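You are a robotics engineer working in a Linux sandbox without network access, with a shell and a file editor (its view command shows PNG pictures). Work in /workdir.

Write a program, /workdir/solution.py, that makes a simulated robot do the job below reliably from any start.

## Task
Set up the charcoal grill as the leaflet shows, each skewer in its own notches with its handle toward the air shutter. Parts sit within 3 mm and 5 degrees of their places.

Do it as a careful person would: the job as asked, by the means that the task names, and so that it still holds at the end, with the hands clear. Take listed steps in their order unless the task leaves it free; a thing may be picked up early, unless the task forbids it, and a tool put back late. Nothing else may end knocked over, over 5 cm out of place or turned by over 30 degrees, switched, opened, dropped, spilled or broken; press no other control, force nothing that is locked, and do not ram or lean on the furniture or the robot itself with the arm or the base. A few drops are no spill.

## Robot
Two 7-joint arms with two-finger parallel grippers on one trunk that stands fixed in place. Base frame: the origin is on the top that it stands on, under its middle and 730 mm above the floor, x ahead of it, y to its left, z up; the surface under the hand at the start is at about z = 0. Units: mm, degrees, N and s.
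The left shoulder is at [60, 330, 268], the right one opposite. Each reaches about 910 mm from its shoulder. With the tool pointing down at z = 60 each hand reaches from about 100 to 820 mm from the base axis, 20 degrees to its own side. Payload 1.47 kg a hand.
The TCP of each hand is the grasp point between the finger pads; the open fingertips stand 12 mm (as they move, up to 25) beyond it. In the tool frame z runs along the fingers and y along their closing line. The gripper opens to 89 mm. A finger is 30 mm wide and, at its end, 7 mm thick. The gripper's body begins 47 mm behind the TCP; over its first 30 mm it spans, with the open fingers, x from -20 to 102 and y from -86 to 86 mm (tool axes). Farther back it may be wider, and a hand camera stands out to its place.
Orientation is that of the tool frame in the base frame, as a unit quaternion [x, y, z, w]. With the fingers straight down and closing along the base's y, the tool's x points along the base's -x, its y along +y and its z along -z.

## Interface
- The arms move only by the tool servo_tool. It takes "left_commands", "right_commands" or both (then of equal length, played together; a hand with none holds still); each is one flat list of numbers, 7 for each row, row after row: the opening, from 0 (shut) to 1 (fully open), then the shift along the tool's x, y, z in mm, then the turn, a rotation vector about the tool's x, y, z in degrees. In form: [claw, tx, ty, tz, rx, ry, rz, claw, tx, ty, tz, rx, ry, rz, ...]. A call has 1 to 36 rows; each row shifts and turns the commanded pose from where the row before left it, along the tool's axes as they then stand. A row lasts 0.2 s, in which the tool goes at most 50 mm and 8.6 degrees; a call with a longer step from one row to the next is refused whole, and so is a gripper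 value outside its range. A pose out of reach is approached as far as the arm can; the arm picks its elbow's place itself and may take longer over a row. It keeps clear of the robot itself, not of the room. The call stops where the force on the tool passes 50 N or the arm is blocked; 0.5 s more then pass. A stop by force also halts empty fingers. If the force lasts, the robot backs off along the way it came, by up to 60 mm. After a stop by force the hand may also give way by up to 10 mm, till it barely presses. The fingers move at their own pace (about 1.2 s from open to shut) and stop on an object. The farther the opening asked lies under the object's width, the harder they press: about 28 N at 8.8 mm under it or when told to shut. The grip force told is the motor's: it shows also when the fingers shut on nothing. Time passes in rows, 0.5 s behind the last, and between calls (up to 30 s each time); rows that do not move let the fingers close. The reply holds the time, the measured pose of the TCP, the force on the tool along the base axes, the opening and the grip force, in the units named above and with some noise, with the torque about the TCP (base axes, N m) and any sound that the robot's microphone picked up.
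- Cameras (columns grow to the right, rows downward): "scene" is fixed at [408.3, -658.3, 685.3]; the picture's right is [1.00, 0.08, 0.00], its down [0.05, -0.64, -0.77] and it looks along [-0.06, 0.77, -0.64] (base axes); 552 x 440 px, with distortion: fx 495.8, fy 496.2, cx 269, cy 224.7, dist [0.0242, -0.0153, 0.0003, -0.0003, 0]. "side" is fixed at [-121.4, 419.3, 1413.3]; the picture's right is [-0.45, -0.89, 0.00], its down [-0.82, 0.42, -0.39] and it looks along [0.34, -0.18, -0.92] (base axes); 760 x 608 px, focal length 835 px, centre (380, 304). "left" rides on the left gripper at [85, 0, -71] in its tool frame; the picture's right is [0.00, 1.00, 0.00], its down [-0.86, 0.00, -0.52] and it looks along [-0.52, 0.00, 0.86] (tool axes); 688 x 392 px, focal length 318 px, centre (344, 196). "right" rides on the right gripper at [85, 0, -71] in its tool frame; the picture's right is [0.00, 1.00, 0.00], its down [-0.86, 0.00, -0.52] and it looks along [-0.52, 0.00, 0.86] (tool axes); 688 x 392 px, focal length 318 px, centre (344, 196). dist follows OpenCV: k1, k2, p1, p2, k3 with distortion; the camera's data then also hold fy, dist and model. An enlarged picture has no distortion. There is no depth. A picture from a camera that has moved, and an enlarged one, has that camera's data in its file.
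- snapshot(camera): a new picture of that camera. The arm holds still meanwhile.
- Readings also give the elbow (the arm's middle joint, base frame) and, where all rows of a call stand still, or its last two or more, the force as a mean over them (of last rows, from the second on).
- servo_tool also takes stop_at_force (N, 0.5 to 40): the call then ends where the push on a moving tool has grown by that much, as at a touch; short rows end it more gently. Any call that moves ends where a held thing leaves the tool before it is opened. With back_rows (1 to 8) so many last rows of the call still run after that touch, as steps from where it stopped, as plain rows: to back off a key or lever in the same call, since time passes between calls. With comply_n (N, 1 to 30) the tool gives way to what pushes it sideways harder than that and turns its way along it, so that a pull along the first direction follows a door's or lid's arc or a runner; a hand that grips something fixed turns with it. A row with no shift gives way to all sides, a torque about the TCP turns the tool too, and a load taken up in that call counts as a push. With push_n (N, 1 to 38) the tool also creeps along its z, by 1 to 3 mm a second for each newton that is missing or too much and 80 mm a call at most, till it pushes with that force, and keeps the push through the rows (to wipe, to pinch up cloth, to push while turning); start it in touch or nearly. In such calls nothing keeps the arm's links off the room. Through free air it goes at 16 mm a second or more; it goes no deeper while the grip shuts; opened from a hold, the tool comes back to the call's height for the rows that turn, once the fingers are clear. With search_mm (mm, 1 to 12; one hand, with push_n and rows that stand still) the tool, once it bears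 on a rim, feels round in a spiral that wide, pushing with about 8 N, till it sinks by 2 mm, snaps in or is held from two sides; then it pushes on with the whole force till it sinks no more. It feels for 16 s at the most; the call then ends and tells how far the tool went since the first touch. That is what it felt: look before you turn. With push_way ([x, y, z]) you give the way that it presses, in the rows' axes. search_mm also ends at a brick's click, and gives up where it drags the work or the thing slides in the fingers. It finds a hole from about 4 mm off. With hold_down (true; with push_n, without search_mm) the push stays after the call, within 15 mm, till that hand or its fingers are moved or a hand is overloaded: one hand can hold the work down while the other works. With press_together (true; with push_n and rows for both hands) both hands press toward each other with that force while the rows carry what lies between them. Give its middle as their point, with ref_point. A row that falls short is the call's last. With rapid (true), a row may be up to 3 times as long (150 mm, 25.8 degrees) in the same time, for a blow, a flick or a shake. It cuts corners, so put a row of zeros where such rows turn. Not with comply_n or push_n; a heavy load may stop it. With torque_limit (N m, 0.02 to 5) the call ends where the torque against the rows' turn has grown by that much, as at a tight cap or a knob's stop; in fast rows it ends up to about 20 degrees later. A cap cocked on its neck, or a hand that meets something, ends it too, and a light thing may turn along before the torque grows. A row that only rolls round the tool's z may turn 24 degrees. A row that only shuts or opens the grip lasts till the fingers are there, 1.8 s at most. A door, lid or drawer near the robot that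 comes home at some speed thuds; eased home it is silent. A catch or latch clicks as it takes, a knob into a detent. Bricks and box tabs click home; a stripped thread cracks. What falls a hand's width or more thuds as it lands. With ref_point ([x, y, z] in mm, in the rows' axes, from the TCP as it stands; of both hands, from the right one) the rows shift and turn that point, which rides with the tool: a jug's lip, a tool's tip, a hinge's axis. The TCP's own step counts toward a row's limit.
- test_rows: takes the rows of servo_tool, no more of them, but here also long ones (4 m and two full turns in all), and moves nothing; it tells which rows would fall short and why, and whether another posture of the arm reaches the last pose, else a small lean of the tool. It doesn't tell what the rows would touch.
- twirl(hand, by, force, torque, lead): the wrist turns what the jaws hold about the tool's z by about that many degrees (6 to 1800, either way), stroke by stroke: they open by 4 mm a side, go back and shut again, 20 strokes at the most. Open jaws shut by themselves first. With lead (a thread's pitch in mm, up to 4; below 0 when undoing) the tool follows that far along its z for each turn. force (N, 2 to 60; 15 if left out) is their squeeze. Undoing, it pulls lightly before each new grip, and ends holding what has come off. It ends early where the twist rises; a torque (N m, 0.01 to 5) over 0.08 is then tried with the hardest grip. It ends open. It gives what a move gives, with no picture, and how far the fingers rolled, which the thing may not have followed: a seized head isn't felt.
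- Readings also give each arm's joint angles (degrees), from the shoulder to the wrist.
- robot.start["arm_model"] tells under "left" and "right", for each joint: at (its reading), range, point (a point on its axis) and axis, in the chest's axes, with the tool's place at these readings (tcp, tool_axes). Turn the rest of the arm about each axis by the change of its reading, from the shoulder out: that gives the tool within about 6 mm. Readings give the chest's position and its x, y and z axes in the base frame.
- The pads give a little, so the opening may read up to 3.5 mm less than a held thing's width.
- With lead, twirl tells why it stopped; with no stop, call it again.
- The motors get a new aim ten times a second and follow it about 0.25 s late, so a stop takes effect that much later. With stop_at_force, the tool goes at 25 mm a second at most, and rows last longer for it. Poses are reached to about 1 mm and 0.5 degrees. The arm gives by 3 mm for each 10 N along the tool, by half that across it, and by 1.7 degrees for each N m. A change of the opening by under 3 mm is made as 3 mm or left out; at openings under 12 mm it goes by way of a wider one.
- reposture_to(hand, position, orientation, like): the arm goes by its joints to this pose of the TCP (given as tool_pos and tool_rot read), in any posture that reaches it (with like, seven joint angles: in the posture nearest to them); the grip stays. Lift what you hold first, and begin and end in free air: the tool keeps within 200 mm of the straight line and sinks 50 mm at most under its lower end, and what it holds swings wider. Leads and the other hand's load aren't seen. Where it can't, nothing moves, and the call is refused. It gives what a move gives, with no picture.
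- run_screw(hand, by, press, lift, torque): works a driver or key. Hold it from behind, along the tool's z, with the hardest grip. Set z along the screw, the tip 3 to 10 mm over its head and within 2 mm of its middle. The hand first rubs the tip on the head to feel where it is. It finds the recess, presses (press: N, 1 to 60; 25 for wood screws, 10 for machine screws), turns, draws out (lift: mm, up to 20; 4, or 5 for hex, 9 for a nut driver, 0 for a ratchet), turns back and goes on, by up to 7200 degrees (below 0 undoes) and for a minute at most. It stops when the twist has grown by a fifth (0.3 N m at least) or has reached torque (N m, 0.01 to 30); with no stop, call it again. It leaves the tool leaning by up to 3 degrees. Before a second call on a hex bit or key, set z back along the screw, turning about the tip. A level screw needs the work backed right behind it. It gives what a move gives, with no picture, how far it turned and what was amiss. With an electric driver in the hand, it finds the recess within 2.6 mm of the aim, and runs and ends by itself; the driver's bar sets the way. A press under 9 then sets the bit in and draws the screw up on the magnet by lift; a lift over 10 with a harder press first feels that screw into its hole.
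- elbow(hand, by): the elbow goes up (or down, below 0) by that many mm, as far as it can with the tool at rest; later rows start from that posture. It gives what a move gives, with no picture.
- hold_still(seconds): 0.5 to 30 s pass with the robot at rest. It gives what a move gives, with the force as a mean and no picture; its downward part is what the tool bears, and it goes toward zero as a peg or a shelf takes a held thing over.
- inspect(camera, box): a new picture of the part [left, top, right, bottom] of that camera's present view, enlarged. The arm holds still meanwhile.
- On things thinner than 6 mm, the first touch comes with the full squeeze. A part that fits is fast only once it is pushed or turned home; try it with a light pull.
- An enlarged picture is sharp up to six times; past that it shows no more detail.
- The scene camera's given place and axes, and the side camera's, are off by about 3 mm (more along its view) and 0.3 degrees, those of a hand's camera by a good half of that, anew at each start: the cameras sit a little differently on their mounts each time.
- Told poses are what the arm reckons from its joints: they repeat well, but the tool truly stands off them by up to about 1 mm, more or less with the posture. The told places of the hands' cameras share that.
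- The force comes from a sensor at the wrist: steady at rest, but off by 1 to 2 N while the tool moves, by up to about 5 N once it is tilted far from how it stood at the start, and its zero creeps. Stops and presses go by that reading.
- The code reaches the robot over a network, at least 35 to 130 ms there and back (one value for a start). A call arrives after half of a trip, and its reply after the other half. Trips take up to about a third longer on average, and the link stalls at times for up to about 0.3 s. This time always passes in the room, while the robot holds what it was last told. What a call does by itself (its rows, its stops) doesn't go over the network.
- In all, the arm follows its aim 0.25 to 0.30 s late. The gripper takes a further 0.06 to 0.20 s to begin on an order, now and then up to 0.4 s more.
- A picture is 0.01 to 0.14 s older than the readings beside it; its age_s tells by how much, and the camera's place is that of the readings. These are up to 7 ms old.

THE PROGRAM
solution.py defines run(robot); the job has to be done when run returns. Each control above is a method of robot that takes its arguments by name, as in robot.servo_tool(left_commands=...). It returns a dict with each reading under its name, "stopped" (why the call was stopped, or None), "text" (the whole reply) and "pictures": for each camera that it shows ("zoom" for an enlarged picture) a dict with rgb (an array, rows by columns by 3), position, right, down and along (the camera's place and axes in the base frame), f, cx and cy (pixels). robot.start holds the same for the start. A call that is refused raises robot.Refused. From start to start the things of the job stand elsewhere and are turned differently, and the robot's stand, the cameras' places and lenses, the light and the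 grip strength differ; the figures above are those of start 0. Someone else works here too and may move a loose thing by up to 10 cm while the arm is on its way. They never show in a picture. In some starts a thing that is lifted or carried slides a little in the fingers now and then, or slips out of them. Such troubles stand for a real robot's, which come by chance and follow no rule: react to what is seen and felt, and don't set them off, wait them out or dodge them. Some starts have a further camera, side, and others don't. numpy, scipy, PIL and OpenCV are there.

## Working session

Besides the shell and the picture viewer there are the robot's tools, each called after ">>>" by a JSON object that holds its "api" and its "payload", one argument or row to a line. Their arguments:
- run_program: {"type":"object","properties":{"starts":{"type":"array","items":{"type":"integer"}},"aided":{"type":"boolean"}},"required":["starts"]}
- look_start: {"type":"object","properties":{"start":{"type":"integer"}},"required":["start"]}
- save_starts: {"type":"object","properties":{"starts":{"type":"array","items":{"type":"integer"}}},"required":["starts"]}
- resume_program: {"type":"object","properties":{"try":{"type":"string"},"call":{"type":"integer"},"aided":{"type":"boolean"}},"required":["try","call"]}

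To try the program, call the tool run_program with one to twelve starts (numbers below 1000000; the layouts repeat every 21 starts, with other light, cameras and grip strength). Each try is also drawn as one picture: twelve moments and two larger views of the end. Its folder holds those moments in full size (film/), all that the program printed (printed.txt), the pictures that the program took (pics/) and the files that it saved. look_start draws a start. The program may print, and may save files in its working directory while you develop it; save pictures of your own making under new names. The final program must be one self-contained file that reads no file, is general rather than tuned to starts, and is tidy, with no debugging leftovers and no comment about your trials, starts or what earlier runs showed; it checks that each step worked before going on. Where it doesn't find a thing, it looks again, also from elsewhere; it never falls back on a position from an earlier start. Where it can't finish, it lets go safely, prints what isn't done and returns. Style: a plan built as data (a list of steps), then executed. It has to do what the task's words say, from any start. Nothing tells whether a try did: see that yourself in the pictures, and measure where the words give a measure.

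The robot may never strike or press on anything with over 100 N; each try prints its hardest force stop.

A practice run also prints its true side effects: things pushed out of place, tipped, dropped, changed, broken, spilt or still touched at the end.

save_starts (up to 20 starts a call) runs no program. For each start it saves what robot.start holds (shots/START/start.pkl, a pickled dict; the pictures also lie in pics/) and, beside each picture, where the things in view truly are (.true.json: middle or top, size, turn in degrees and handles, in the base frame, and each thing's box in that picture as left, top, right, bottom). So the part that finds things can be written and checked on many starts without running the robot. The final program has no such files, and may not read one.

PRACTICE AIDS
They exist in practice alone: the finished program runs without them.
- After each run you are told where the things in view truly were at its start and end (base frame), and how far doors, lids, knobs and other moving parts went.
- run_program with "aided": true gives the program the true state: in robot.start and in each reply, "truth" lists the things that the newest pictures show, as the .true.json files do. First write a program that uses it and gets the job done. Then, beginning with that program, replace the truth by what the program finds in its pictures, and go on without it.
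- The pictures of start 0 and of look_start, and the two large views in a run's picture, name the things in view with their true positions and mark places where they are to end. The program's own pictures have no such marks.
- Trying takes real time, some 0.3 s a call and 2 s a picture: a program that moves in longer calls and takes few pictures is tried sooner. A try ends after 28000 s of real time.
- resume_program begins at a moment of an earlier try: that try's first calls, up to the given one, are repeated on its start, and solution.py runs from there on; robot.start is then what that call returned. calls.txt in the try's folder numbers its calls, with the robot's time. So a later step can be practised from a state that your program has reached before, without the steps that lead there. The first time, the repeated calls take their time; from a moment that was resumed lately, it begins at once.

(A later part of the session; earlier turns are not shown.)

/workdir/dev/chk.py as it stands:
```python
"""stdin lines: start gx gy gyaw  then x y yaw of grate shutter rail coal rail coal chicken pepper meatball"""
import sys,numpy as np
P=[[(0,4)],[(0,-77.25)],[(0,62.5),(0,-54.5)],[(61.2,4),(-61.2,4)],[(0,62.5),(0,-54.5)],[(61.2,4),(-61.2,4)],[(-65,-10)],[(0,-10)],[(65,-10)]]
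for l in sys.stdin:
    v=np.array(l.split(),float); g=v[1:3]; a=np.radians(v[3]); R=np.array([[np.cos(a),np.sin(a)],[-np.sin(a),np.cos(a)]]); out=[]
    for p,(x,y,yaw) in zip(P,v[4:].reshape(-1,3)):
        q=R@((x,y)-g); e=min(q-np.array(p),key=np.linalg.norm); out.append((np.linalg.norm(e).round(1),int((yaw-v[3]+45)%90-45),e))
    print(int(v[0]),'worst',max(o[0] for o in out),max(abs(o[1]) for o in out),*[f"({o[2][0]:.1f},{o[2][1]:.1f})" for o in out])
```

```bash
cd /workdir && sed -n '/^class Job/,$p' solution.py | tail -n +331
```

```text
                self.eyes.locate(self.grill)
        raise Trouble(f'the {thing.name} does not go in')

    def lay_down(self, hand, spot):
        self.hover(hand, spot @ inv(hand.grip), lift(hand.load.kind, spot))
        self.eyes.review([self.eyes.picture(hand)])
        if clearance(solids(self.eyes.others(hand.load)), apply(spot, hand.load.kind.shape.points)[None])[0] < 8:
            raise Trouble(f'the spot for the {hand.load.name} is no longer free')
        tool = spot @ inv(hand.grip)
        if not self.body.follow(hand, [raised(tool, 25)], 5, stop_at_force=4):
            self.body.follow(hand, [raised(tool, -3)], 1.5, stop_at_force=4)
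        hand.load.pose = spot
        self.withdraw(hand)

    def clear_hands(self):
        """Lays what the hands hold on a free spot, or as a last resort right below, and takes them up into free air."""
        for hand in self.body.hands:
            for skip in range(4):
                with suppress(Trouble):
                    if hand.load:
                        self.rise(hand)
                        self.lay_down(hand, self.easiest(hand, self.free_spots(hand.load, hand.grasp)[skip::4]))
            with suppress(Trouble):
                if hand.load:
                    self.body.follow(hand, [raised(hand.tool, -hand.tool[2, 3])], 4, stop_at_force=5)
            with suppress(Trouble):
                if hand.asked < FULL_OPENING or hand.tool[2, 3] < CARRY:
                    self.withdraw(hand)

    # -- carrying out the plan

    def gauge(self, thing, place, pictures):
        """Fits a part about its place; a stick or a skewer also further along its length, and a skewer the other way round.

        Returns its pose and the sureness."""
        kind, others, spread = thing.kind, self.eyes.others(thing), (2, 2, 2, 1, 1, 1)
        T, sureness, _ = measure(kind.shape, place, pictures, spread, others)
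        if kind.round:
            further = slid(kind.shape, T, pictures, solids(others), 15)
            for start in [further] if len(kind.twins) > 1 else [further, T @ HALF_TURN]:
                rival, strength, _ = measure(kind.shape, start, pictures, spread, others)
                if strength > 1.2 * sureness:
                    T, sureness = rival, strength
        return T, sureness

    def in_place(self, step, pictures, fresh):
        """Whether the pictures show a step's part in its place or surely out of it; None if they leave that open.

        A part that has only just been let go is out of its place also if they show the place without it."""
        thing = self.parts[step]
        in_view = colour_match(thing.kind.shape, thing.pose, pictures, solids(self.eyes.others(thing)))[1] > 0.4
        T, sureness = self.gauge(thing, thing.pose, pictures)
        if sureness < FAINT and (fresh or in_view):
            sureness, T = self.eyes.sightings(replace(thing, fallen=True), pictures, 60)[0]
        if sureness > FAINT / 2 and step.admits(thing.pose, T, 2.0 if fresh else 2.7):
            return True
        return False if sureness > SURE or fresh and in_view else None

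    def verify(self, step, fresh):
        """Looks at the part of a step, and again if in doubt; out of its place, it counts as not done. Returns the pictures."""
        eyes, thing, pictures = self.eyes, self.parts[step], []
        near = eyes.nearest_hand(thing.middle)
        for hand, distance in ((near, 280), (near, 230), (self.body.other(near), 280)):
            pictures += eyes.look(hand, thing.middle, distance, besides=pictures)
            T, sureness, _ = eyes.check(self.grill, pictures)
            if sureness > 1.3 * FAINT:
                eyes.shift(self.grill, T)
            else:
                eyes.locate(self.grill)
                pictures = eyes.look(near, thing.middle, distance)
            pictures = eyes.aligned(pictures, self.grill)
            if verdict := self.in_place(step, pictures, fresh):
                break
        if verdict is False:
            print(f'{step.name}: the {thing.name} is not in its place')
            del self.parts[step]
            thing.seated, thing.fallen = False, True
        return pictures

    def dropped_in(self, step, thing):
        """Whether a part that was lost right over its place has come to lie in it. If so, the step counts as done."""
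        eyes, place = self.eyes, self.grill.pose @ step.place
        middle = apply(place, thing.kind.shape.middle)
        if not thing.fallen or norm((middle - thing.middle)[:2]) > 25:
            return False
        pictures = eyes.aligned(eyes.look(eyes.nearest_hand(middle), middle, 280), self.grill)
        T, sureness = self.gauge(thing, place, pictures)
        if sureness > SURE and step.admits(place, T):
            thing.pose, thing.seated, self.parts[step] = place, True, thing
        return thing.seated

    def attempt(self, step, wary):
        """One try at a step: its part is put in its place, or else laid out so that the next try can do that.

        A wary try takes only a very plain sight for the part, short of searching the whole table."""
        loose = [thing for thing in self.things if thing.kind is step.kind and not thing.seated]
        thing = min(loose, key=lambda thing: norm(thing.middle - self.grill.middle))
        if self.dropped_in(step, thing):
            return self.review(step)
        self.eyes.locate(thing, 1.7 * SURE if wary else SURE)
        choice = self.choose(thing, step)
        if choice is None or self.setbacks[choice[1]] > 2:
            self.setbacks.clear()
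            return self.slide(thing)
        hand, grasp, spots = choice
        try:
            self.pick(hand, thing, grasp)
            if len(spots):
                return self.lay_down(hand, self.easiest(hand, spots))
            self.insert(self.hand_over(hand, step) if grasp.successors else hand, step)
        except Trouble:
            self.setbacks.update([hand, grasp])
            thing.fallen = True
            raise
        self.review(step)

    def review(self, step):
        """Makes sure of a step that has just been done, and of the earlier ones."""
        pictures = self.verify(step, fresh=True)
        for earlier in [earlier for earlier in self.parts if earlier is not step and self.in_place(earlier, pictures, False) is False]:
            self.verify(earlier, fresh=False)

    def get_bearings(self):
        """Before the first part goes in, finds all the things and measures the grill from near by."""
        if not self.things:
            self.eyes.survey(SCENE)
        if not self.parts:
            self.eyes.locate(self.grill)

    def carry_out(self, plan):
        tries, failures = Counter(), 0
        while (step := next((step for step in plan if step not in self.parts), None)) and tries[step] < TRIES:
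            if not tries[step]:
                self.setbacks.clear()
            try:
                self.get_bearings()
                self.attempt(step, wary=failures % 3 == 2)
                tries[step], failures = tries[step] + 1, 0
            except Trouble as trouble:
                tries[step], failures = tries[step] + trouble.tries, failures + 1
                print(f'{step.name}: {trouble}')
                self.clear_hands()


def run(robot):
    job = Job(robot)
    try:
        job.carry_out(PLAN)
    except Exception as reason:
        print(f'Giving up: {reason}')
    job.clear_hands()
    missing = [step.name for step in PLAN if step not in job.parts]
    print('Not done: ' + '; '.join(missing) if missing else 'The grill is set up.')
```

>>> {"api": "run_program", "payload": {
  "starts": [184,185,186,187,188,189,190,191,192,193,194,195],
  "aided": false
}}

```text
start 184: the program ran to its end; ended at 1384 s after 828 calls; force stops 0; side effects: none; picture: runs/064_start184/film.png
truly, at the start (base frame, mm): clay table grill middle [291.0, -177.0, 62.0], turned -95.0 degrees; iron fire grate middle [153.0, 145.0, 16.0], turned -15.0 degrees; air shutter middle [523.0, -197.0, 4.0], turned -53.0 degrees; notched rail middle [468.0, 27.0, 12.0], turned 88.0 degrees; charcoal stick middle [499.0, -523.0, 13.0], turned 139.0 degrees; notched rail middle [131.0, -160.0, 12.0], turned -84.0 degrees; charcoal stick middle [628.0, -302.0, 13.0], turned -98.0 degrees; chicken skewer middle [150.0, -447.0, 13.0], turned -97.0 degrees; pepper skewer middle [257.0, -586.0, 19.0], turned -136.0 degrees; meatball skewer middle [273.0, -370.0, 21.0], turned 90.0 degrees; leaflet middle [635.0, 84.0, 133.0], turned -92.0 degrees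; rail holder middle [375.0, 150.0, 9.0], turned -90.0 degrees
truly, at the end (base frame, mm): clay table grill middle [291.0, -177.0, 62.0], turned -95.0 degrees; iron fire grate middle [296.0, -177.0, 82.0], turned 85.0 degrees; air shutter middle [214.0, -171.0, 60.0], turned -95.0 degrees; notched rail middle [237.0, -173.0, 124.0], turned 85.0 degrees; charcoal stick middle [290.0, -239.0, 84.0], turned -95.0 degrees; notched rail middle [353.0, -182.0, 124.0], turned -95.0 degrees; charcoal stick middle [300.0, -117.0, 84.0], turned -95.0 degrees; chicken skewer middle [285.0, -112.0, 129.0], turned -95.0 degrees; pepper skewer middle [280.0, -176.0, 129.0], turned -95.0 degrees; meatball skewer middle [275.0, -241.0, 129.0], turned -94.0 degrees; shutter stand middle [445.0, -385.0, 20.0], turned -90.0 degrees; skewer plate middle [295.0, -460.0, 5.0], turned -90.0 degrees
air shutter into its guides: the air shutter does not go in
first charcoal stick onto the grate: the charcoal stick slipped out of the fingers
first charcoal stick onto the grate: the charcoal stick slipped out of the fingers
second charcoal stick onto the grate: the charcoal stick slipped out of the fingers
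The grill is set up.

start 185: the program ran to its end; ended at 1156 s after 681 calls; force stops 0; side effects: none; picture: runs/064_start185/film.png
truly, at the start (base frame, mm): clay table grill middle [247.0, 142.0, 62.0], turned -77.0 degrees; iron fire grate middle [205.0, 469.0, 16.0], turned 88.0 degrees; air shutter middle [452.0, 221.0, 4.0], turned -124.0 degrees; notched rail middle [470.0, 550.0, 12.0], turned -95.0 degrees; charcoal stick middle [422.0, 58.0, 13.0], turned -93.0 degrees; notched rail middle [383.0, 494.0, 20.0], turned -92.0 degrees; charcoal stick middle [527.0, 1.0, 13.0], turned 168.0 degrees; chicken skewer middle [258.0, -186.0, 21.0], turned -66.0 degrees; pepper skewer middle [522.0, -289.0, 13.0], turned 98.0 degrees; meatball skewer middle [272.0, -107.0, 21.0], turned -79.0 degrees; shutter stand middle [445.0, -85.0, 20.0], turned -90.0 degrees; skewer plate middle [299.0, -170.0, 5.0], turned -79.0 degrees; leaflet middle [611.0, 455.0, 133.0], turned -91.0 degrees; rail holder middle [359.0, 494.0, 9.0], turned -92.0 degrees
truly, at the end (base frame, mm): clay table grill middle [247.0, 142.0, 62.0], turned -77.0 degrees; iron fire grate middle [252.0, 143.0, 82.0], turned 103.0 degrees; air shutter middle [171.0, 125.0, 60.0], turned -77.0 degrees; notched rail middle [194.0, 130.0, 124.0], turned -78.0 degrees; charcoal stick middle [237.0, 203.0, 84.0], turned 102.0 degrees; notched rail middle [308.0, 155.0, 124.0], turned -77.0 degrees; charcoal stick middle [263.0, 84.0, 84.0], turned 103.0 degrees; chicken skewer middle [223.0, 203.0, 129.0], turned -78.0 degrees; pepper skewer middle [238.0, 140.0, 129.0], turned -78.0 degrees; meatball skewer middle [251.0, 76.0, 129.0], turned -77.0 degrees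; shutter stand middle [445.0, -85.0, 20.0], turned -90.0 degrees; skewer plate middle [299.0, -170.0, 5.0], turned -79.0 degrees
second charcoal stick onto the grate: the charcoal stick has slid in the fingers
The grill is set up.

start 186: the program ran to its end; ended at 1127 s after 643 calls; force stops 0; side effects: none; picture: runs/064_start186/film.png
truly, at the start (base frame, mm): clay table grill middle [257.0, 177.0, 62.0], turned 178.0 degrees; iron fire grate middle [156.0, 553.0, 16.0], turned 49.0 degrees; air shutter middle [315.0, 0.0, 13.0], turned 134.0 degrees; notched rail middle [451.0, 495.0, 12.0], turned -91.0 degrees; charcoal stick middle [420.0, -105.0, 13.0], turned -16.0 degrees; notched rail middle [361.0, 492.0, 20.0], turned -92.0 degrees; charcoal stick middle [512.0, 161.0, 13.0], turned 149.0 degrees; chicken skewer middle [479.0, -244.0, 13.0], turned 37.0 degrees; pepper skewer middle [215.0, -77.0, 21.0], turned -156.0 degrees; meatball skewer middle [229.0, -207.0, 13.0], turned -89.0 degrees; skewer plate middle [276.0, -64.0, 5.0], turned -91.0 degrees; shutter stand middle [445.0, 15.0, 20.0], turned -90.0 degrees; leaflet middle [628.0, 457.0, 133.0], turned -92.0 degrees; rail holder middle [337.0, 492.0, 9.0], turned -92.0 degrees
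truly, at the end (base frame, mm): clay table grill middle [257.0, 177.0, 62.0], turned 178.0 degrees; iron fire grate middle [257.0, 173.0, 82.0], turned 178.0 degrees; air shutter middle [259.0, 255.0, 60.0], turned 178.0 degrees; notched rail middle [259.0, 231.0, 124.0], turned -2.0 degrees; charcoal stick middle [196.0, 176.0, 84.0], turned -2.0 degrees; notched rail middle [256.0, 115.0, 124.0], turned -2.0 degrees; charcoal stick middle [318.0, 171.0, 84.0], turned 178.0 degrees; chicken skewer middle [323.0, 185.0, 129.0], turned 178.0 degrees; pepper skewer middle [258.0, 187.0, 129.0], turned 178.0 degrees; meatball skewer middle [193.0, 191.0, 129.0], turned 178.0 degrees; shutter stand middle [445.0, 15.0, 20.0], turned -90.0 degrees; skewer plate middle [276.0, -64.0, 5.0], turned -91.0 degrees; rail holder middle [338.0, 492.0, 9.0], turned -92.0 degrees
air shutter into its guides: the air shutter slipped out of the fingers
chicken skewer into the left notches: the chicken skewer slipped out of the fingers
The grill is set up.

start 187: the program ran to its end; ended at 1109 s after 631 calls; force stops 0; side effects: none; picture: runs/064_start187/film.png
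truly, at the start (base frame, mm): clay table grill middle [331.0, 198.0, 62.0], turned -5.0 degrees; iron fire grate middle [164.0, 621.0, 16.0], turned 42.0 degrees; air shutter middle [548.0, -44.0, 4.0], turned -180.0 degrees; notched rail middle [425.0, 561.0, 12.0], turned -86.0 degrees; charcoal stick middle [406.0, -102.0, 13.0], turned -88.0 degrees; notched rail middle [374.0, 553.0, 20.0], turned -89.0 degrees; charcoal stick middle [537.0, -152.0, 13.0], turned 17.0 degrees; chicken skewer middle [151.0, -69.0, 21.0], turned -82.0 degrees; pepper skewer middle [328.0, -231.0, 13.0], turned 155.0 degrees; meatball skewer middle [229.0, 37.0, 21.0], turned 97.0 degrees; shutter stand middle [479.0, 1.0, 20.0], turned -88.0 degrees; skewer plate middle [219.0, -54.0, 5.0], turned -89.0 degrees
truly, at the end (base frame, mm): clay table grill middle [331.0, 198.0, 62.0], turned -5.0 degrees; iron fire grate middle [331.0, 203.0, 82.0], turned -5.0 degrees; air shutter middle [324.0, 121.0, 60.0], turned -5.0 degrees; notched rail middle [326.0, 144.0, 124.0], turned 175.0 degrees; charcoal stick middle [270.0, 208.0, 84.0], turned -5.0 degrees; notched rail middle [337.0, 261.0, 124.0], turned 175.0 degrees; charcoal stick middle [392.0, 198.0, 84.0], turned -5.0 degrees; chicken skewer middle [265.0, 194.0, 129.0], turned -5.0 degrees; pepper skewer middle [331.0, 189.0, 129.0], turned -5.0 degrees; meatball skewer middle [394.0, 183.0, 129.0], turned -5.0 degrees; shutter stand middle [479.0, 1.0, 20.0], turned -88.0 degrees; leaflet middle [624.0, 410.0, 133.0], turned -89.0 degrees; skewer plate middle [219.0, -54.0, 5.0], turned -89.0 degrees
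The grill is set up.

start 188: the program ran to its end; ended at 1312 s after 729 calls; force stops 0; side effects: none; picture: runs/064_start188/film.png
truly, at the start (base frame, mm): clay table grill middle [340.0, 152.0, 62.0], turned 89.0 degrees; iron fire grate middle [193.0, 498.0, 16.0], turned 98.0 degrees; air shutter middle [165.0, 203.0, 4.0], turned 168.0 degrees; notched rail middle [333.0, 448.0, 20.0], turned -88.0 degrees; charcoal stick middle [443.0, -340.0, 13.0], turned -78.0 degrees; notched rail middle [381.0, 450.0, 20.0], turned -88.0 degrees; charcoal stick middle [458.0, -195.0, 13.0], turned -98.0 degrees; chicken skewer middle [200.0, -164.0, 21.0], turned -102.0 degrees; pepper skewer middle [197.0, -320.0, 13.0], turned 28.0 degrees; meatball skewer middle [544.0, -142.0, 13.0], turned -173.0 degrees; shutter stand middle [445.0, -85.0, 20.0], turned -90.0 degrees
truly, at the end (base frame, mm): clay table grill middle [340.0, 152.0, 62.0], turned 89.0 degrees; iron fire grate middle [337.0, 151.0, 82.0], turned 89.0 degrees; air shutter middle [417.0, 151.0, 60.0], turned 89.0 degrees; notched rail middle [278.0, 152.0, 124.0], turned -91.0 degrees; charcoal stick middle [336.0, 214.0, 84.0], turned 89.0 degrees; notched rail middle [395.0, 151.0, 124.0], turned -91.0 degrees; charcoal stick middle [335.0, 90.0, 84.0], turned -91.0 degrees; chicken skewer middle [347.0, 87.0, 129.0], turned 89.0 degrees; pepper skewer middle [351.0, 151.0, 129.0], turned 179.0 degrees; meatball skewer middle [350.0, 216.0, 129.0], turned 90.0 degrees; shutter stand middle [445.0, -85.0, 20.0], turned -90.0 degrees; skewer plate middle [265.0, -199.0, 5.0], turned -118.0 degrees
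meatball skewer into the right notches: the meatball skewer is not in its place
The grill is set up.

start 189: the program ran to its end; ended at 1129 s after 650 calls; force stops 0; side effects: none; picture: runs/064_start189/film.png
truly, at the start (base frame, mm): clay table grill middle [278.0, 135.0, 62.0], turned -97.0 degrees; iron fire grate middle [267.0, 525.0, 16.0], turned 117.0 degrees; air shutter middle [613.0, -119.0, 4.0], turned -63.0 degrees; notched rail middle [402.0, 452.0, 20.0], turned -89.0 degrees; charcoal stick middle [559.0, 72.0, 13.0], turned -92.0 degrees; notched rail middle [450.0, 453.0, 20.0], turned -89.0 degrees; charcoal stick middle [467.0, -201.0, 13.0], turned -40.0 degrees; chicken skewer middle [147.0, -68.0, 16.0], turned -98.0 degrees; pepper skewer middle [224.0, -196.0, 21.0], turned 22.0 degrees; meatball skewer middle [458.0, 62.0, 13.0], turned -35.0 degrees; shutter stand middle [445.0, -85.0, 20.0], turned -90.0 degrees; skewer plate middle [249.0, -155.0, 5.0], turned -99.0 degrees
truly, at the end (base frame, mm): clay table grill middle [278.0, 135.0, 62.0], turned -97.0 degrees; iron fire grate middle [282.0, 134.0, 82.0], turned 83.0 degrees; air shutter middle [200.0, 144.0, 60.0], turned -97.0 degrees; notched rail middle [340.0, 127.0, 124.0], turned -97.0 degrees; charcoal stick middle [289.0, 195.0, 84.0], turned 83.0 degrees; notched rail middle [223.0, 141.0, 124.0], turned -97.0 degrees; charcoal stick middle [274.0, 75.0, 84.0], turned -97.0 degrees; chicken skewer middle [274.0, 200.0, 129.0], turned -97.0 degrees; pepper skewer middle [267.0, 136.0, 129.0], turned -97.0 degrees; meatball skewer middle [259.0, 71.0, 129.0], turned -97.0 degrees; shutter stand middle [445.0, -85.0, 20.0],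 turned -90.0 degrees; skewer plate middle [249.0, -155.0, 5.0], turned -99.0 degrees
grate onto the ledges: the grate has been moved
The grill is set up.

start 190: the program ran to its end; ended at 1020 s after 623 calls; force stops 0; side effects: none; picture: runs/064_start190/film.png
truly, at the start (base frame, mm): clay table grill middle [324.0, 239.0, 62.0], turned -97.0 degrees; iron fire grate middle [82.0, 538.0, 16.0], turned 112.0 degrees; air shutter middle [544.0, 183.0, 4.0], turned 26.0 degrees; notched rail middle [342.0, 572.0, 20.0], turned -97.0 degrees; charcoal stick middle [349.0, -217.0, 13.0], turned -86.0 degrees; notched rail middle [390.0, 566.0, 20.0], turned -97.0 degrees; charcoal stick middle [442.0, -72.0, 13.0], turned 157.0 degrees; chicken skewer middle [191.0, -92.0, 21.0], turned -106.0 degrees; pepper skewer middle [187.0, -230.0, 17.0], turned 23.0 degrees; meatball skewer middle [205.0, 1.0, 21.0], turned -116.0 degrees; shutter stand middle [445.0, 15.0, 20.0], turned -90.0 degrees; skewer plate middle [204.0, -95.0, 5.0], turned -106.0 degrees
truly, at the end (base frame, mm): clay table grill middle [324.0, 239.0, 62.0], turned -97.0 degrees; iron fire grate middle [326.0, 238.0, 82.0], turned 83.0 degrees; air shutter middle [246.0, 248.0, 60.0], turned -97.0 degrees; notched rail middle [386.0, 231.0, 124.0], turned -97.0 degrees; charcoal stick middle [319.0, 178.0, 84.0], turned -97.0 degrees; notched rail middle [270.0, 245.0, 124.0], turned -97.0 degrees; charcoal stick middle [335.0, 300.0, 84.0], turned 83.0 degrees; chicken skewer middle [321.0, 304.0, 129.0], turned -97.0 degrees; pepper skewer middle [313.0, 241.0, 129.0], turned -97.0 degrees; meatball skewer middle [306.0, 176.0, 129.0], turned -97.0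 degrees; shutter stand middle [445.0, 15.0, 20.0], turned -90.0 degrees; skewer plate middle [204.0, -95.0, 5.0], turned -106.0 degrees
pepper skewer into the middle notches: the left arm has no free way
The grill is set up.

start 191: the program ran to its end; ended at 1379 s after 564 calls; force stops 0; side effects: none; picture: runs/064_start191/film.png
truly, at the start (base frame, mm): clay table grill middle [249.0, 237.0, 62.0], turned -77.0 degrees; iron fire grate middle [100.0, 587.0, 16.0], turned -48.0 degrees; air shutter middle [415.0, 130.0, 4.0], turned -174.0 degrees; notched rail middle [322.0, 566.0, 20.0], turned -81.0 degrees; charcoal stick middle [509.0, 122.0, 13.0], turned -62.0 degrees; notched rail middle [463.0, 461.0, 12.0], turned -83.0 degrees; charcoal stick middle [414.0, -90.0, 13.0], turned 72.0 degrees; chicken skewer middle [181.0, -155.0, 21.0], turned -118.0 degrees; pepper skewer middle [634.0, 15.0, 13.0], turned 148.0 degrees; meatball skewer middle [496.0, 217.0, 13.0], turned 92.0 degrees; shutter stand middle [445.0, 15.0, 20.0], turned -90.0 degrees; skewer plate middle [261.0, -76.0, 5.0], turned -98.0 degrees; leaflet middle [620.0, 526.0, 133.0], turned -90.0 degrees; rail holder middle [346.0, 570.0, 9.0], turned -81.0 degrees
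truly, at the end (base frame, mm): clay table grill middle [249.0, 237.0, 62.0], turned -77.0 degrees; iron fire grate middle [100.0, 587.0, 16.0], turned -48.0 degrees; air shutter middle [46.0, 183.0, 4.0], turned -103.0 degrees; notched rail middle [322.0, 566.0, 20.0], turned -81.0 degrees; charcoal stick middle [509.0, 122.0, 13.0], turned -62.0 degrees; notched rail middle [463.0, 461.0, 12.0], turned -83.0 degrees; chicken skewer middle [181.0, -155.0, 21.0], turned -118.0 degrees; pepper skewer middle [634.0, 15.0, 13.0], turned 148.0 degrees; meatball skewer middle [496.0, 217.0, 13.0], turned 92.0 degrees; leaflet middle [620.0, 526.0, 133.0], turned -90.0 degrees; shutter stand middle [445.0, 15.0, 20.0], turned -90.0 degrees; rail holder middle [346.0, 570.0, 9.0], turned -81.0 degrees
air shutter into its guides: the air shutter slipped out of the fingers
air shutter into its guides: no hand can get at the air shutter
air shutter into its guides: the air shutter or something beside it has been moved
air shutter into its guides: no hand can get at the air shutter
air shutter into its guides: no hand can get at the air shutter
air shutter into its guides: no hand can get at the air shutter
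air shutter into its guides: no hand can get at the air shutter
air shutter into its guides: no hand can get at the air shutter
air shutter into its guides: no hand can get at the air shutter
Not done: air shutter into its guides; grate onto the ledges; first charcoal stick onto the grate; second charcoal stick onto the grate; back rail into its brackets; front rail into its brackets; chicken skewer into the left notches; pepper skewer into the middle notches; meatball skewer into the right notches

start 192: the program ran to its end; ended at 1327 s after 697 calls; force stops 0; side effects: none; picture: runs/064_start192/film.png
truly, at the start (base frame, mm): clay table grill middle [291.0, 243.0, 62.0], turned -94.0 degrees; iron fire grate middle [117.0, 562.0, 16.0], turned -146.0 degrees; air shutter middle [401.0, -239.0, 4.0], turned 66.0 degrees; notched rail middle [303.0, 610.0, 20.0], turned -93.0 degrees; charcoal stick middle [490.0, -126.0, 13.0], turned -94.0 degrees; notched rail middle [450.0, 591.0, 12.0], turned 72.0 degrees; charcoal stick middle [645.0, -76.0, 13.0], turned -100.0 degrees; chicken skewer middle [462.0, 265.0, 13.0], turned -3.0 degrees; pepper skewer middle [141.0, 53.0, 13.0], turned 161.0 degrees; meatball skewer middle [572.0, 8.0, 13.0], turned -8.0 degrees; leaflet middle [632.0, 394.0, 133.0], turned -84.0 degrees; skewer plate middle [295.0, -60.0, 5.0], turned -90.0 degrees; shutter stand middle [445.0, 15.0, 20.0], turned -90.0 degrees
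truly, at the end (base frame, mm): clay table grill middle [291.0, 243.0, 62.0], turned -94.0 degrees; iron fire grate middle [297.0, 244.0, 82.0], turned 86.0 degrees; air shutter middle [214.0, 248.0, 60.0], turned -94.0 degrees; notched rail middle [354.0, 240.0, 124.0], turned -94.0 degrees; charcoal stick middle [300.0, 305.0, 84.0], turned -94.0 degrees; notched rail middle [237.0, 247.0, 124.0], turned 86.0 degrees; charcoal stick middle [291.0, 182.0, 84.0], turned -94.0 degrees; chicken skewer middle [285.0, 309.0, 129.0], turned -94.0 degrees; pepper skewer middle [283.0, 244.0, 129.0], turned -94.0 degrees; meatball skewer middle [276.0, 179.0, 129.0], turned -94.0 degrees; shutter stand middle [445.0, 15.0, 20.0], turned -90.0 degrees; skewer plate middle [295.0, -60.0, 5.0], turned -90.0 degrees
pepper skewer into the middle notches: the pepper skewer is not in its place
pepper skewer into the middle notches: the pepper skewer is not in its place
The grill is set up.

start 193: the program ran to its end; ended at 1033 s after 616 calls; force stops 0; side effects: grill meatball broken; picture: runs/064_start193/film.png
truly, at the start (base frame, mm): clay table grill middle [298.0, 271.0, 62.0], turned -161.0 degrees; iron fire grate middle [138.0, 595.0, 16.0], turned 99.0 degrees; air shutter middle [611.0, 152.0, 4.0], turned -55.0 degrees; notched rail middle [380.0, 582.0, 20.0], turned -83.0 degrees; charcoal stick middle [544.0, 5.0, 13.0], turned 168.0 degrees; notched rail middle [428.0, 588.0, 20.0], turned -83.0 degrees; charcoal stick middle [417.0, -267.0, 13.0], turned -172.0 degrees; chicken skewer middle [296.0, -222.0, 13.0], turned 92.0 degrees; pepper skewer middle [302.0, 102.0, 13.0], turned 97.0 degrees; meatball skewer middle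 [208.0, -28.0, 21.0], turned -78.0 degrees; shutter stand middle [445.0, 15.0, 20.0], turned -90.0 degrees; skewer plate middle [236.0, -91.0, 5.0], turned -78.0 degrees
truly, at the end (base frame, mm): clay table grill middle [298.0, 271.0, 62.0], turned -161.0 degrees; iron fire grate middle [300.0, 266.0, 82.0], turned 19.0 degrees; air shutter middle [273.0, 345.0, 60.0], turned -161.0 degrees; notched rail middle [318.0, 212.0, 124.0], turned -161.0 degrees; charcoal stick middle [357.0, 286.0, 84.0], turned -162.0 degrees; notched rail middle [280.0, 323.0, 124.0], turned -161.0 degrees; charcoal stick middle [240.0, 247.0, 84.0], turned -161.0 degrees; chicken skewer middle [356.0, 301.0, 129.0], turned 19.0 degrees; pepper skewer middle [295.0, 280.0, 129.0], turned -161.0 degrees; meatball skewer middle [233.0, 259.0, 129.0], turned -161.0 degrees; shutter stand middle [445.0, 15.0, 20.0], turned -90.0 degrees; rail holder middle [404.0, 585.0, 9.0], turned -83.0 degrees; leaflet middle [584.0, 554.0, 133.0], turned -91.0 degrees
The grill is set up.

start 194: the program ran to its end; ended at 1108 s after 645 calls; force stops 0; side effects: none; picture: runs/064_start194/film.png
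truly, at the start (base frame, mm): clay table grill middle [296.0, 256.0, 62.0], turned -91.0 degrees; iron fire grate middle [158.0, 588.0, 16.0], turned 100.0 degrees; air shutter middle [522.0, 180.0, 4.0], turned 4.0 degrees; notched rail middle [257.0, 643.0, 12.0], turned -84.0 degrees; charcoal stick middle [588.0, 65.0, 13.0], turned -20.0 degrees; notched rail middle [438.0, 279.0, 12.0], turned 92.0 degrees; charcoal stick middle [551.0, -89.0, 13.0], turned -80.0 degrees; chicken skewer middle [356.0, -127.0, 13.0], turned -173.0 degrees; pepper skewer middle [250.0, -177.0, 22.0], turned -142.0 degrees; meatball skewer middle [173.0, 11.0, 24.0], turned 119.0 degrees; shutter stand middle [445.0, 15.0, 20.0], turned -90.0 degrees; skewer plate middle [238.0, -72.0, 5.0], turned -88.0 degrees; leaflet middle [622.0, 529.0, 133.0], turned -82.0 degrees; rail holder middle [375.0, 550.0, 9.0], turned -90.0 degrees
truly, at the end (base frame, mm): clay table grill middle [296.0, 256.0, 62.0], turned -91.0 degrees; iron fire grate middle [300.0, 256.0, 82.0], turned -91.0 degrees; air shutter middle [218.0, 257.0, 60.0], turned -91.0 degrees; notched rail middle [242.0, 257.0, 124.0], turned -91.0 degrees; charcoal stick middle [301.0, 318.0, 84.0], turned -91.0 degrees; notched rail middle [359.0, 255.0, 124.0], turned 89.0 degrees; charcoal stick middle [299.0, 194.0, 84.0], turned -91.0 degrees; chicken skewer middle [288.0, 321.0, 129.0], turned -91.0 degrees; pepper skewer middle [284.0, 256.0, 129.0], turned -91.0 degrees; meatball skewer middle [284.0, 192.0, 129.0], turned -103.0 degrees; skewer plate middle [238.0, -72.0, 5.0], turned -88.0 degrees; shutter stand middle [445.0, 15.0, 20.0], turned -90.0 degrees
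front rail into its brackets: the rail slipped out of the fingers
meatball skewer into the right notches: the meatball skewer slipped out of the fingers
The grill is set up.

start 195: the program ran to its end; ended at 1359 s after 799 calls; force stops 0; side effects: none; picture: runs/064_start195/film.png
truly, at the start (base frame, mm): clay table grill middle [257.0, 248.0, 62.0], turned -92.0 degrees; iron fire grate middle [107.0, 595.0, 16.0], turned -23.0 degrees; air shutter middle [255.0, -235.0, 4.0], turned 141.0 degrees; notched rail middle [481.0, 357.0, 12.0], turned 80.0 degrees; charcoal stick middle [403.0, 148.0, 13.0], turned -114.0 degrees; notched rail middle [464.0, 644.0, 12.0], turned 83.0 degrees; charcoal stick middle [502.0, -126.0, 13.0], turned 148.0 degrees; chicken skewer middle [397.0, -187.0, 13.0], turned 6.0 degrees; pepper skewer middle [165.0, -80.0, 20.0], turned 100.0 degrees; meatball skewer middle [187.0, 65.0, 13.0], turned -103.0 degrees; shutter stand middle [445.0, 15.0, 20.0], turned -90.0 degrees; skewer plate middle [249.0, -80.0, 5.0], turned -95.0 degrees
truly, at the end (base frame, mm): clay table grill middle [257.0, 248.0, 62.0], turned -92.0 degrees; iron fire grate middle [261.0, 248.0, 82.0], turned -93.0 degrees; air shutter middle [179.0, 251.0, 60.0], turned -92.0 degrees; notched rail middle [319.0, 245.0, 124.0], turned 88.0 degrees; charcoal stick middle [264.0, 308.0, 84.0], turned -92.0 degrees; notched rail middle [202.0, 250.0, 124.0], turned 88.0 degrees; charcoal stick middle [258.0, 187.0, 84.0], turned 88.0 degrees; chicken skewer middle [249.0, 313.0, 129.0], turned -92.0 degrees; pepper skewer middle [246.0, 248.0, 129.0], turned -93.0 degrees; meatball skewer middle [244.0, 183.0,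 129.0], turned 88.0 degrees; shutter stand middle [445.0, 15.0, 20.0], turned -90.0 degrees; skewer plate middle [249.0, -80.0, 5.0], turned -95.0 degrees
second charcoal stick onto the grate: the charcoal stick slipped out of the fingers
front rail into its brackets: the rail does not go in
chicken skewer into the left notches: the chicken skewer slipped out of the fingers
pepper skewer into the middle notches: the pepper skewer is not in its place
The grill is set up.
```

```bash
cd /workdir && cat > /tmp/e064.txt <<'EOF'
184 291 -177 -95 296 -177 85 214 -171 -95 237 -173 85 290 -239 -95 353 -182 -95 300 -117 -95 285 -112 -95 280 -176 -95 275 -241 -94
185 247 142 -77 252 143 103 171 125 -77 194 130 -78 237 203 102 308 155 -77 263 84 103 223 203 -78 238 140 -78 251 76 -77
186 257 177 178 257 173 178 259 255 178 259 231 -2 196 176 -2 256 115 -2 318 171 178 323 185 178 258 187 178 193 191 178
187 331 198 -5 331 203 -5 324 121 -5 326 144 175 270 208 -5 337 261 175 392 198 -5 265 194 -5 331 189 -5 394 183 -5
188 340 152 89 337 151 89 417 151 89 278 152 -91 336 214 89 395 151 -91 335 90 -91 347 87 89 351 151 179 350 216 90
189 278 135 -97 282 134 83 200 144 -97 340 127 -97 289 195 83 223 141 -97 274 75 -97 274 200 -97 267 136 -97 259 71 -97
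190 324 239 -97 326 238 83 246 248 -97 386 231 -97 319 178 -97 270 245 -97 335 300 83 321 304 -97 313 241 -97 306 176 -97
192 291 243 -94 297 244 86 214 248 -94 354 240 -94 300 305 -94 237 247 86 291 182 -94 285 309 -94 283 244 -94 276 179 -94
193 298 271 -161 300 266 19 273 345 -161 318 212 -161 357 286 -162 280 323 -161 240 247 -161 356 301 19 295 280 -161 233 259 -161
194 296 256 -91 300 256 -91 218 257 -91 242 257 -91 301 318 -91 359 255 89 299 194 -91 288 321 -91 284 256 -91 284 192 -103
195 257 248 -92 261 248 -93 179 251 -92 319 245 88 264 308 -92 202 250 88 258 187 88 249 313 -92 246 248 -93 244 183 88
EOF
cat /tmp/e064.txt >> dev/ends.txt; python3 dev/chk.py < /tmp/e064.txt; ls runs/064_start193; cat runs/064_start193/printed.txt; tail -90 runs/064_start193/calls.txt | cut -c1-220
```

```text
184 worst 1.8 1 (-0.4,1.0) (0.7,0.0) (0.7,0.4) (0.7,0.4) (-0.4,-0.3) (0.6,-0.3) (0.8,-1.6) (-0.0,-1.0) (0.2,-0.4)
185 worst 1.8 1 (0.2,1.1) (-0.5,-0.6) (-0.2,0.2) (-0.5,-0.0) (1.1,-0.1) (-1.1,-1.5) (0.2,0.3) (-0.1,0.8) (0.2,-0.9)
186 worst 1.8 0 (-0.1,-0.0) (0.7,-0.8) (-0.1,0.5) (-0.3,-0.9) (-1.2,-0.5) (0.0,-0.1) (-0.7,-0.3) (-0.7,-0.0) (-0.6,-1.8)
187 worst 1.4 0 (-0.4,1.0) (-0.3,-0.1) (-0.3,0.3) (-0.4,0.6) (0.5,0.8) (-0.4,1.3) (-0.4,0.3) (0.8,1.0) (-0.9,0.5)
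188 worst 1.9 1 (-1.1,-1.0) (0.3,0.2) (-1.1,-0.5) (0.7,1.1) (-0.0,-0.5) (-0.9,-0.1) (0.1,1.9) (-0.8,-1.0) (-0.8,1.1)
189 worst 2.1 0 (0.5,0.1) (0.6,-1.3) (0.4,0.0) (0.3,-0.4) (0.7,-0.8) (-1.2,-0.7) (1.0,-1.9) (0.3,-1.0) (0.8,-1.1)
190 worst 2.0 0 (0.7,-1.9) (0.6,-1.3) (0.4,0.0) (-0.0,-1.5) (0.6,0.2) (-0.7,-0.5) (0.9,-0.9) (-0.6,-1.2) (-0.3,-0.2)
192 worst 2.4 0 (-1.4,1.9) (0.4,0.1) (-1.4,0.6) (-1.3,0.7) (-0.2,0.4) (-0.3,0.3) (-0.4,-0.6) (-0.4,1.9) (-0.1,-0.5)
193 worst 1.5 1 (-0.3,1.4) (-0.5,-0.9) (0.3,-0.2) (0.5,1.0) (0.1,-0.5) (1.5,-0.2) (0.4,0.5) (-0.1,0.5) (0.4,0.2)
194 worst 2.0 12 (-0.1,-0.0) (0.4,-0.8) (-0.1,0.5) (-0.9,-0.1) (-0.1,0.5) (0.7,0.1) (0.1,0.9) (0.2,-2.0) (-0.8,-0.9)
195 worst 1.3 1 (-0.1,-0.0) (-0.3,-0.8) (0.8,-0.4) (1.0,0.9) (-0.1,-0.5) (-0.3,-0.9) (0.3,-0.3) (0.4,-1.0) (0.4,-0.7)
calls.txt
film
film.png
pics
printed.txt
solution.py
The grill is set up.
527 916.0 s hold_still
528 917.1 s hold_still
529 918.2 s hold_still
530 919.3 s hold_still
531 920.4 s servo_tool
532 921.5 s servo_tool
533 922.6 s hold_still
534 923.7 s hold_still
535 924.8 s hold_still
536 925.9 s hold_still
537 927.0 s hold_still
538 928.0 s servo_tool
539 929.3 s servo_tool
540 930.4 s hold_still
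541 931.5 s hold_still
542 932.6 s hold_still
543 933.7 s hold_still
544 934.8 s hold_still
545 936.1 s servo_tool
546 937.1 s servo_tool
547 938.2 s hold_still
548 939.3 s hold_still
549 940.4 s hold_still
550 941.5 s hold_still
551 942.8 s hold_still
552 943.8 s servo_tool
553 944.9 s servo_tool
554 946.0 s hold_still
555 947.1 s hold_still
556 948.2 s hold_still
557 949.3 s hold_still
558 950.4 s hold_still
559 951.4 s servo_tool
560 952.5 s servo_tool
561 953.6 s hold_still
562 954.7 s hold_still
563 955.8 s hold_still
564 956.9 s hold_still
565 958.0 s hold_still
566 959.1 s servo_tool
567 960.1 s servo_tool
568 961.2 s hold_still
569 962.3 s hold_still
570 963.4 s hold_still
571 964.5 s hold_still
572 965.6 s hold_still
573 966.9 s servo_tool
574 968.0 s servo_tool
575 969.1 s hold_still
576 970.2 s hold_still
577 971.3 s hold_still
578 972.4 s hold_still
579 973.5 s hold_still
580 975.9 s servo_tool
581 977.2 s hold_still
582 977.4 s snapshot
583 980.5 s servo_tool
584 982.5 s reposture_to
585 984.3 s reposture_to
586 985.6 s hold_still
587 985.7 s snapshot
588 989.6 s servo_tool
589 990.9 s hold_still
590 991.0 s snapshot
591 992.4 s servo_tool
592 993.2 s servo_tool
593 994.1 s servo_tool
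594 997.0 s servo_tool
595 998.2 s hold_still
596 999.3 s hold_still
597 1000.4 s hold_still
598 1001.5 s hold_still
599 1002.6 s hold_still
600 1003.6 s servo_tool
601 1005.3 s servo_tool
602 1007.0 s servo_tool
603 1009.3 s reposture_to
604 1011.9 s reposture_to
605 1014.5 s reposture_to
606 1017.1 s reposture_to
607 1019.4 s reposture_to
608 1020.9 s reposture_to
609 1023.7 s reposture_to
610 1026.5 s reposture_to
611 1028.4 s reposture_to
612 1029.7 s hold_still
613 1029.8 s snapshot
614 1031.9 s reposture_to
615 1033.2 s hold_still
616 1033.3 s snapshot
```

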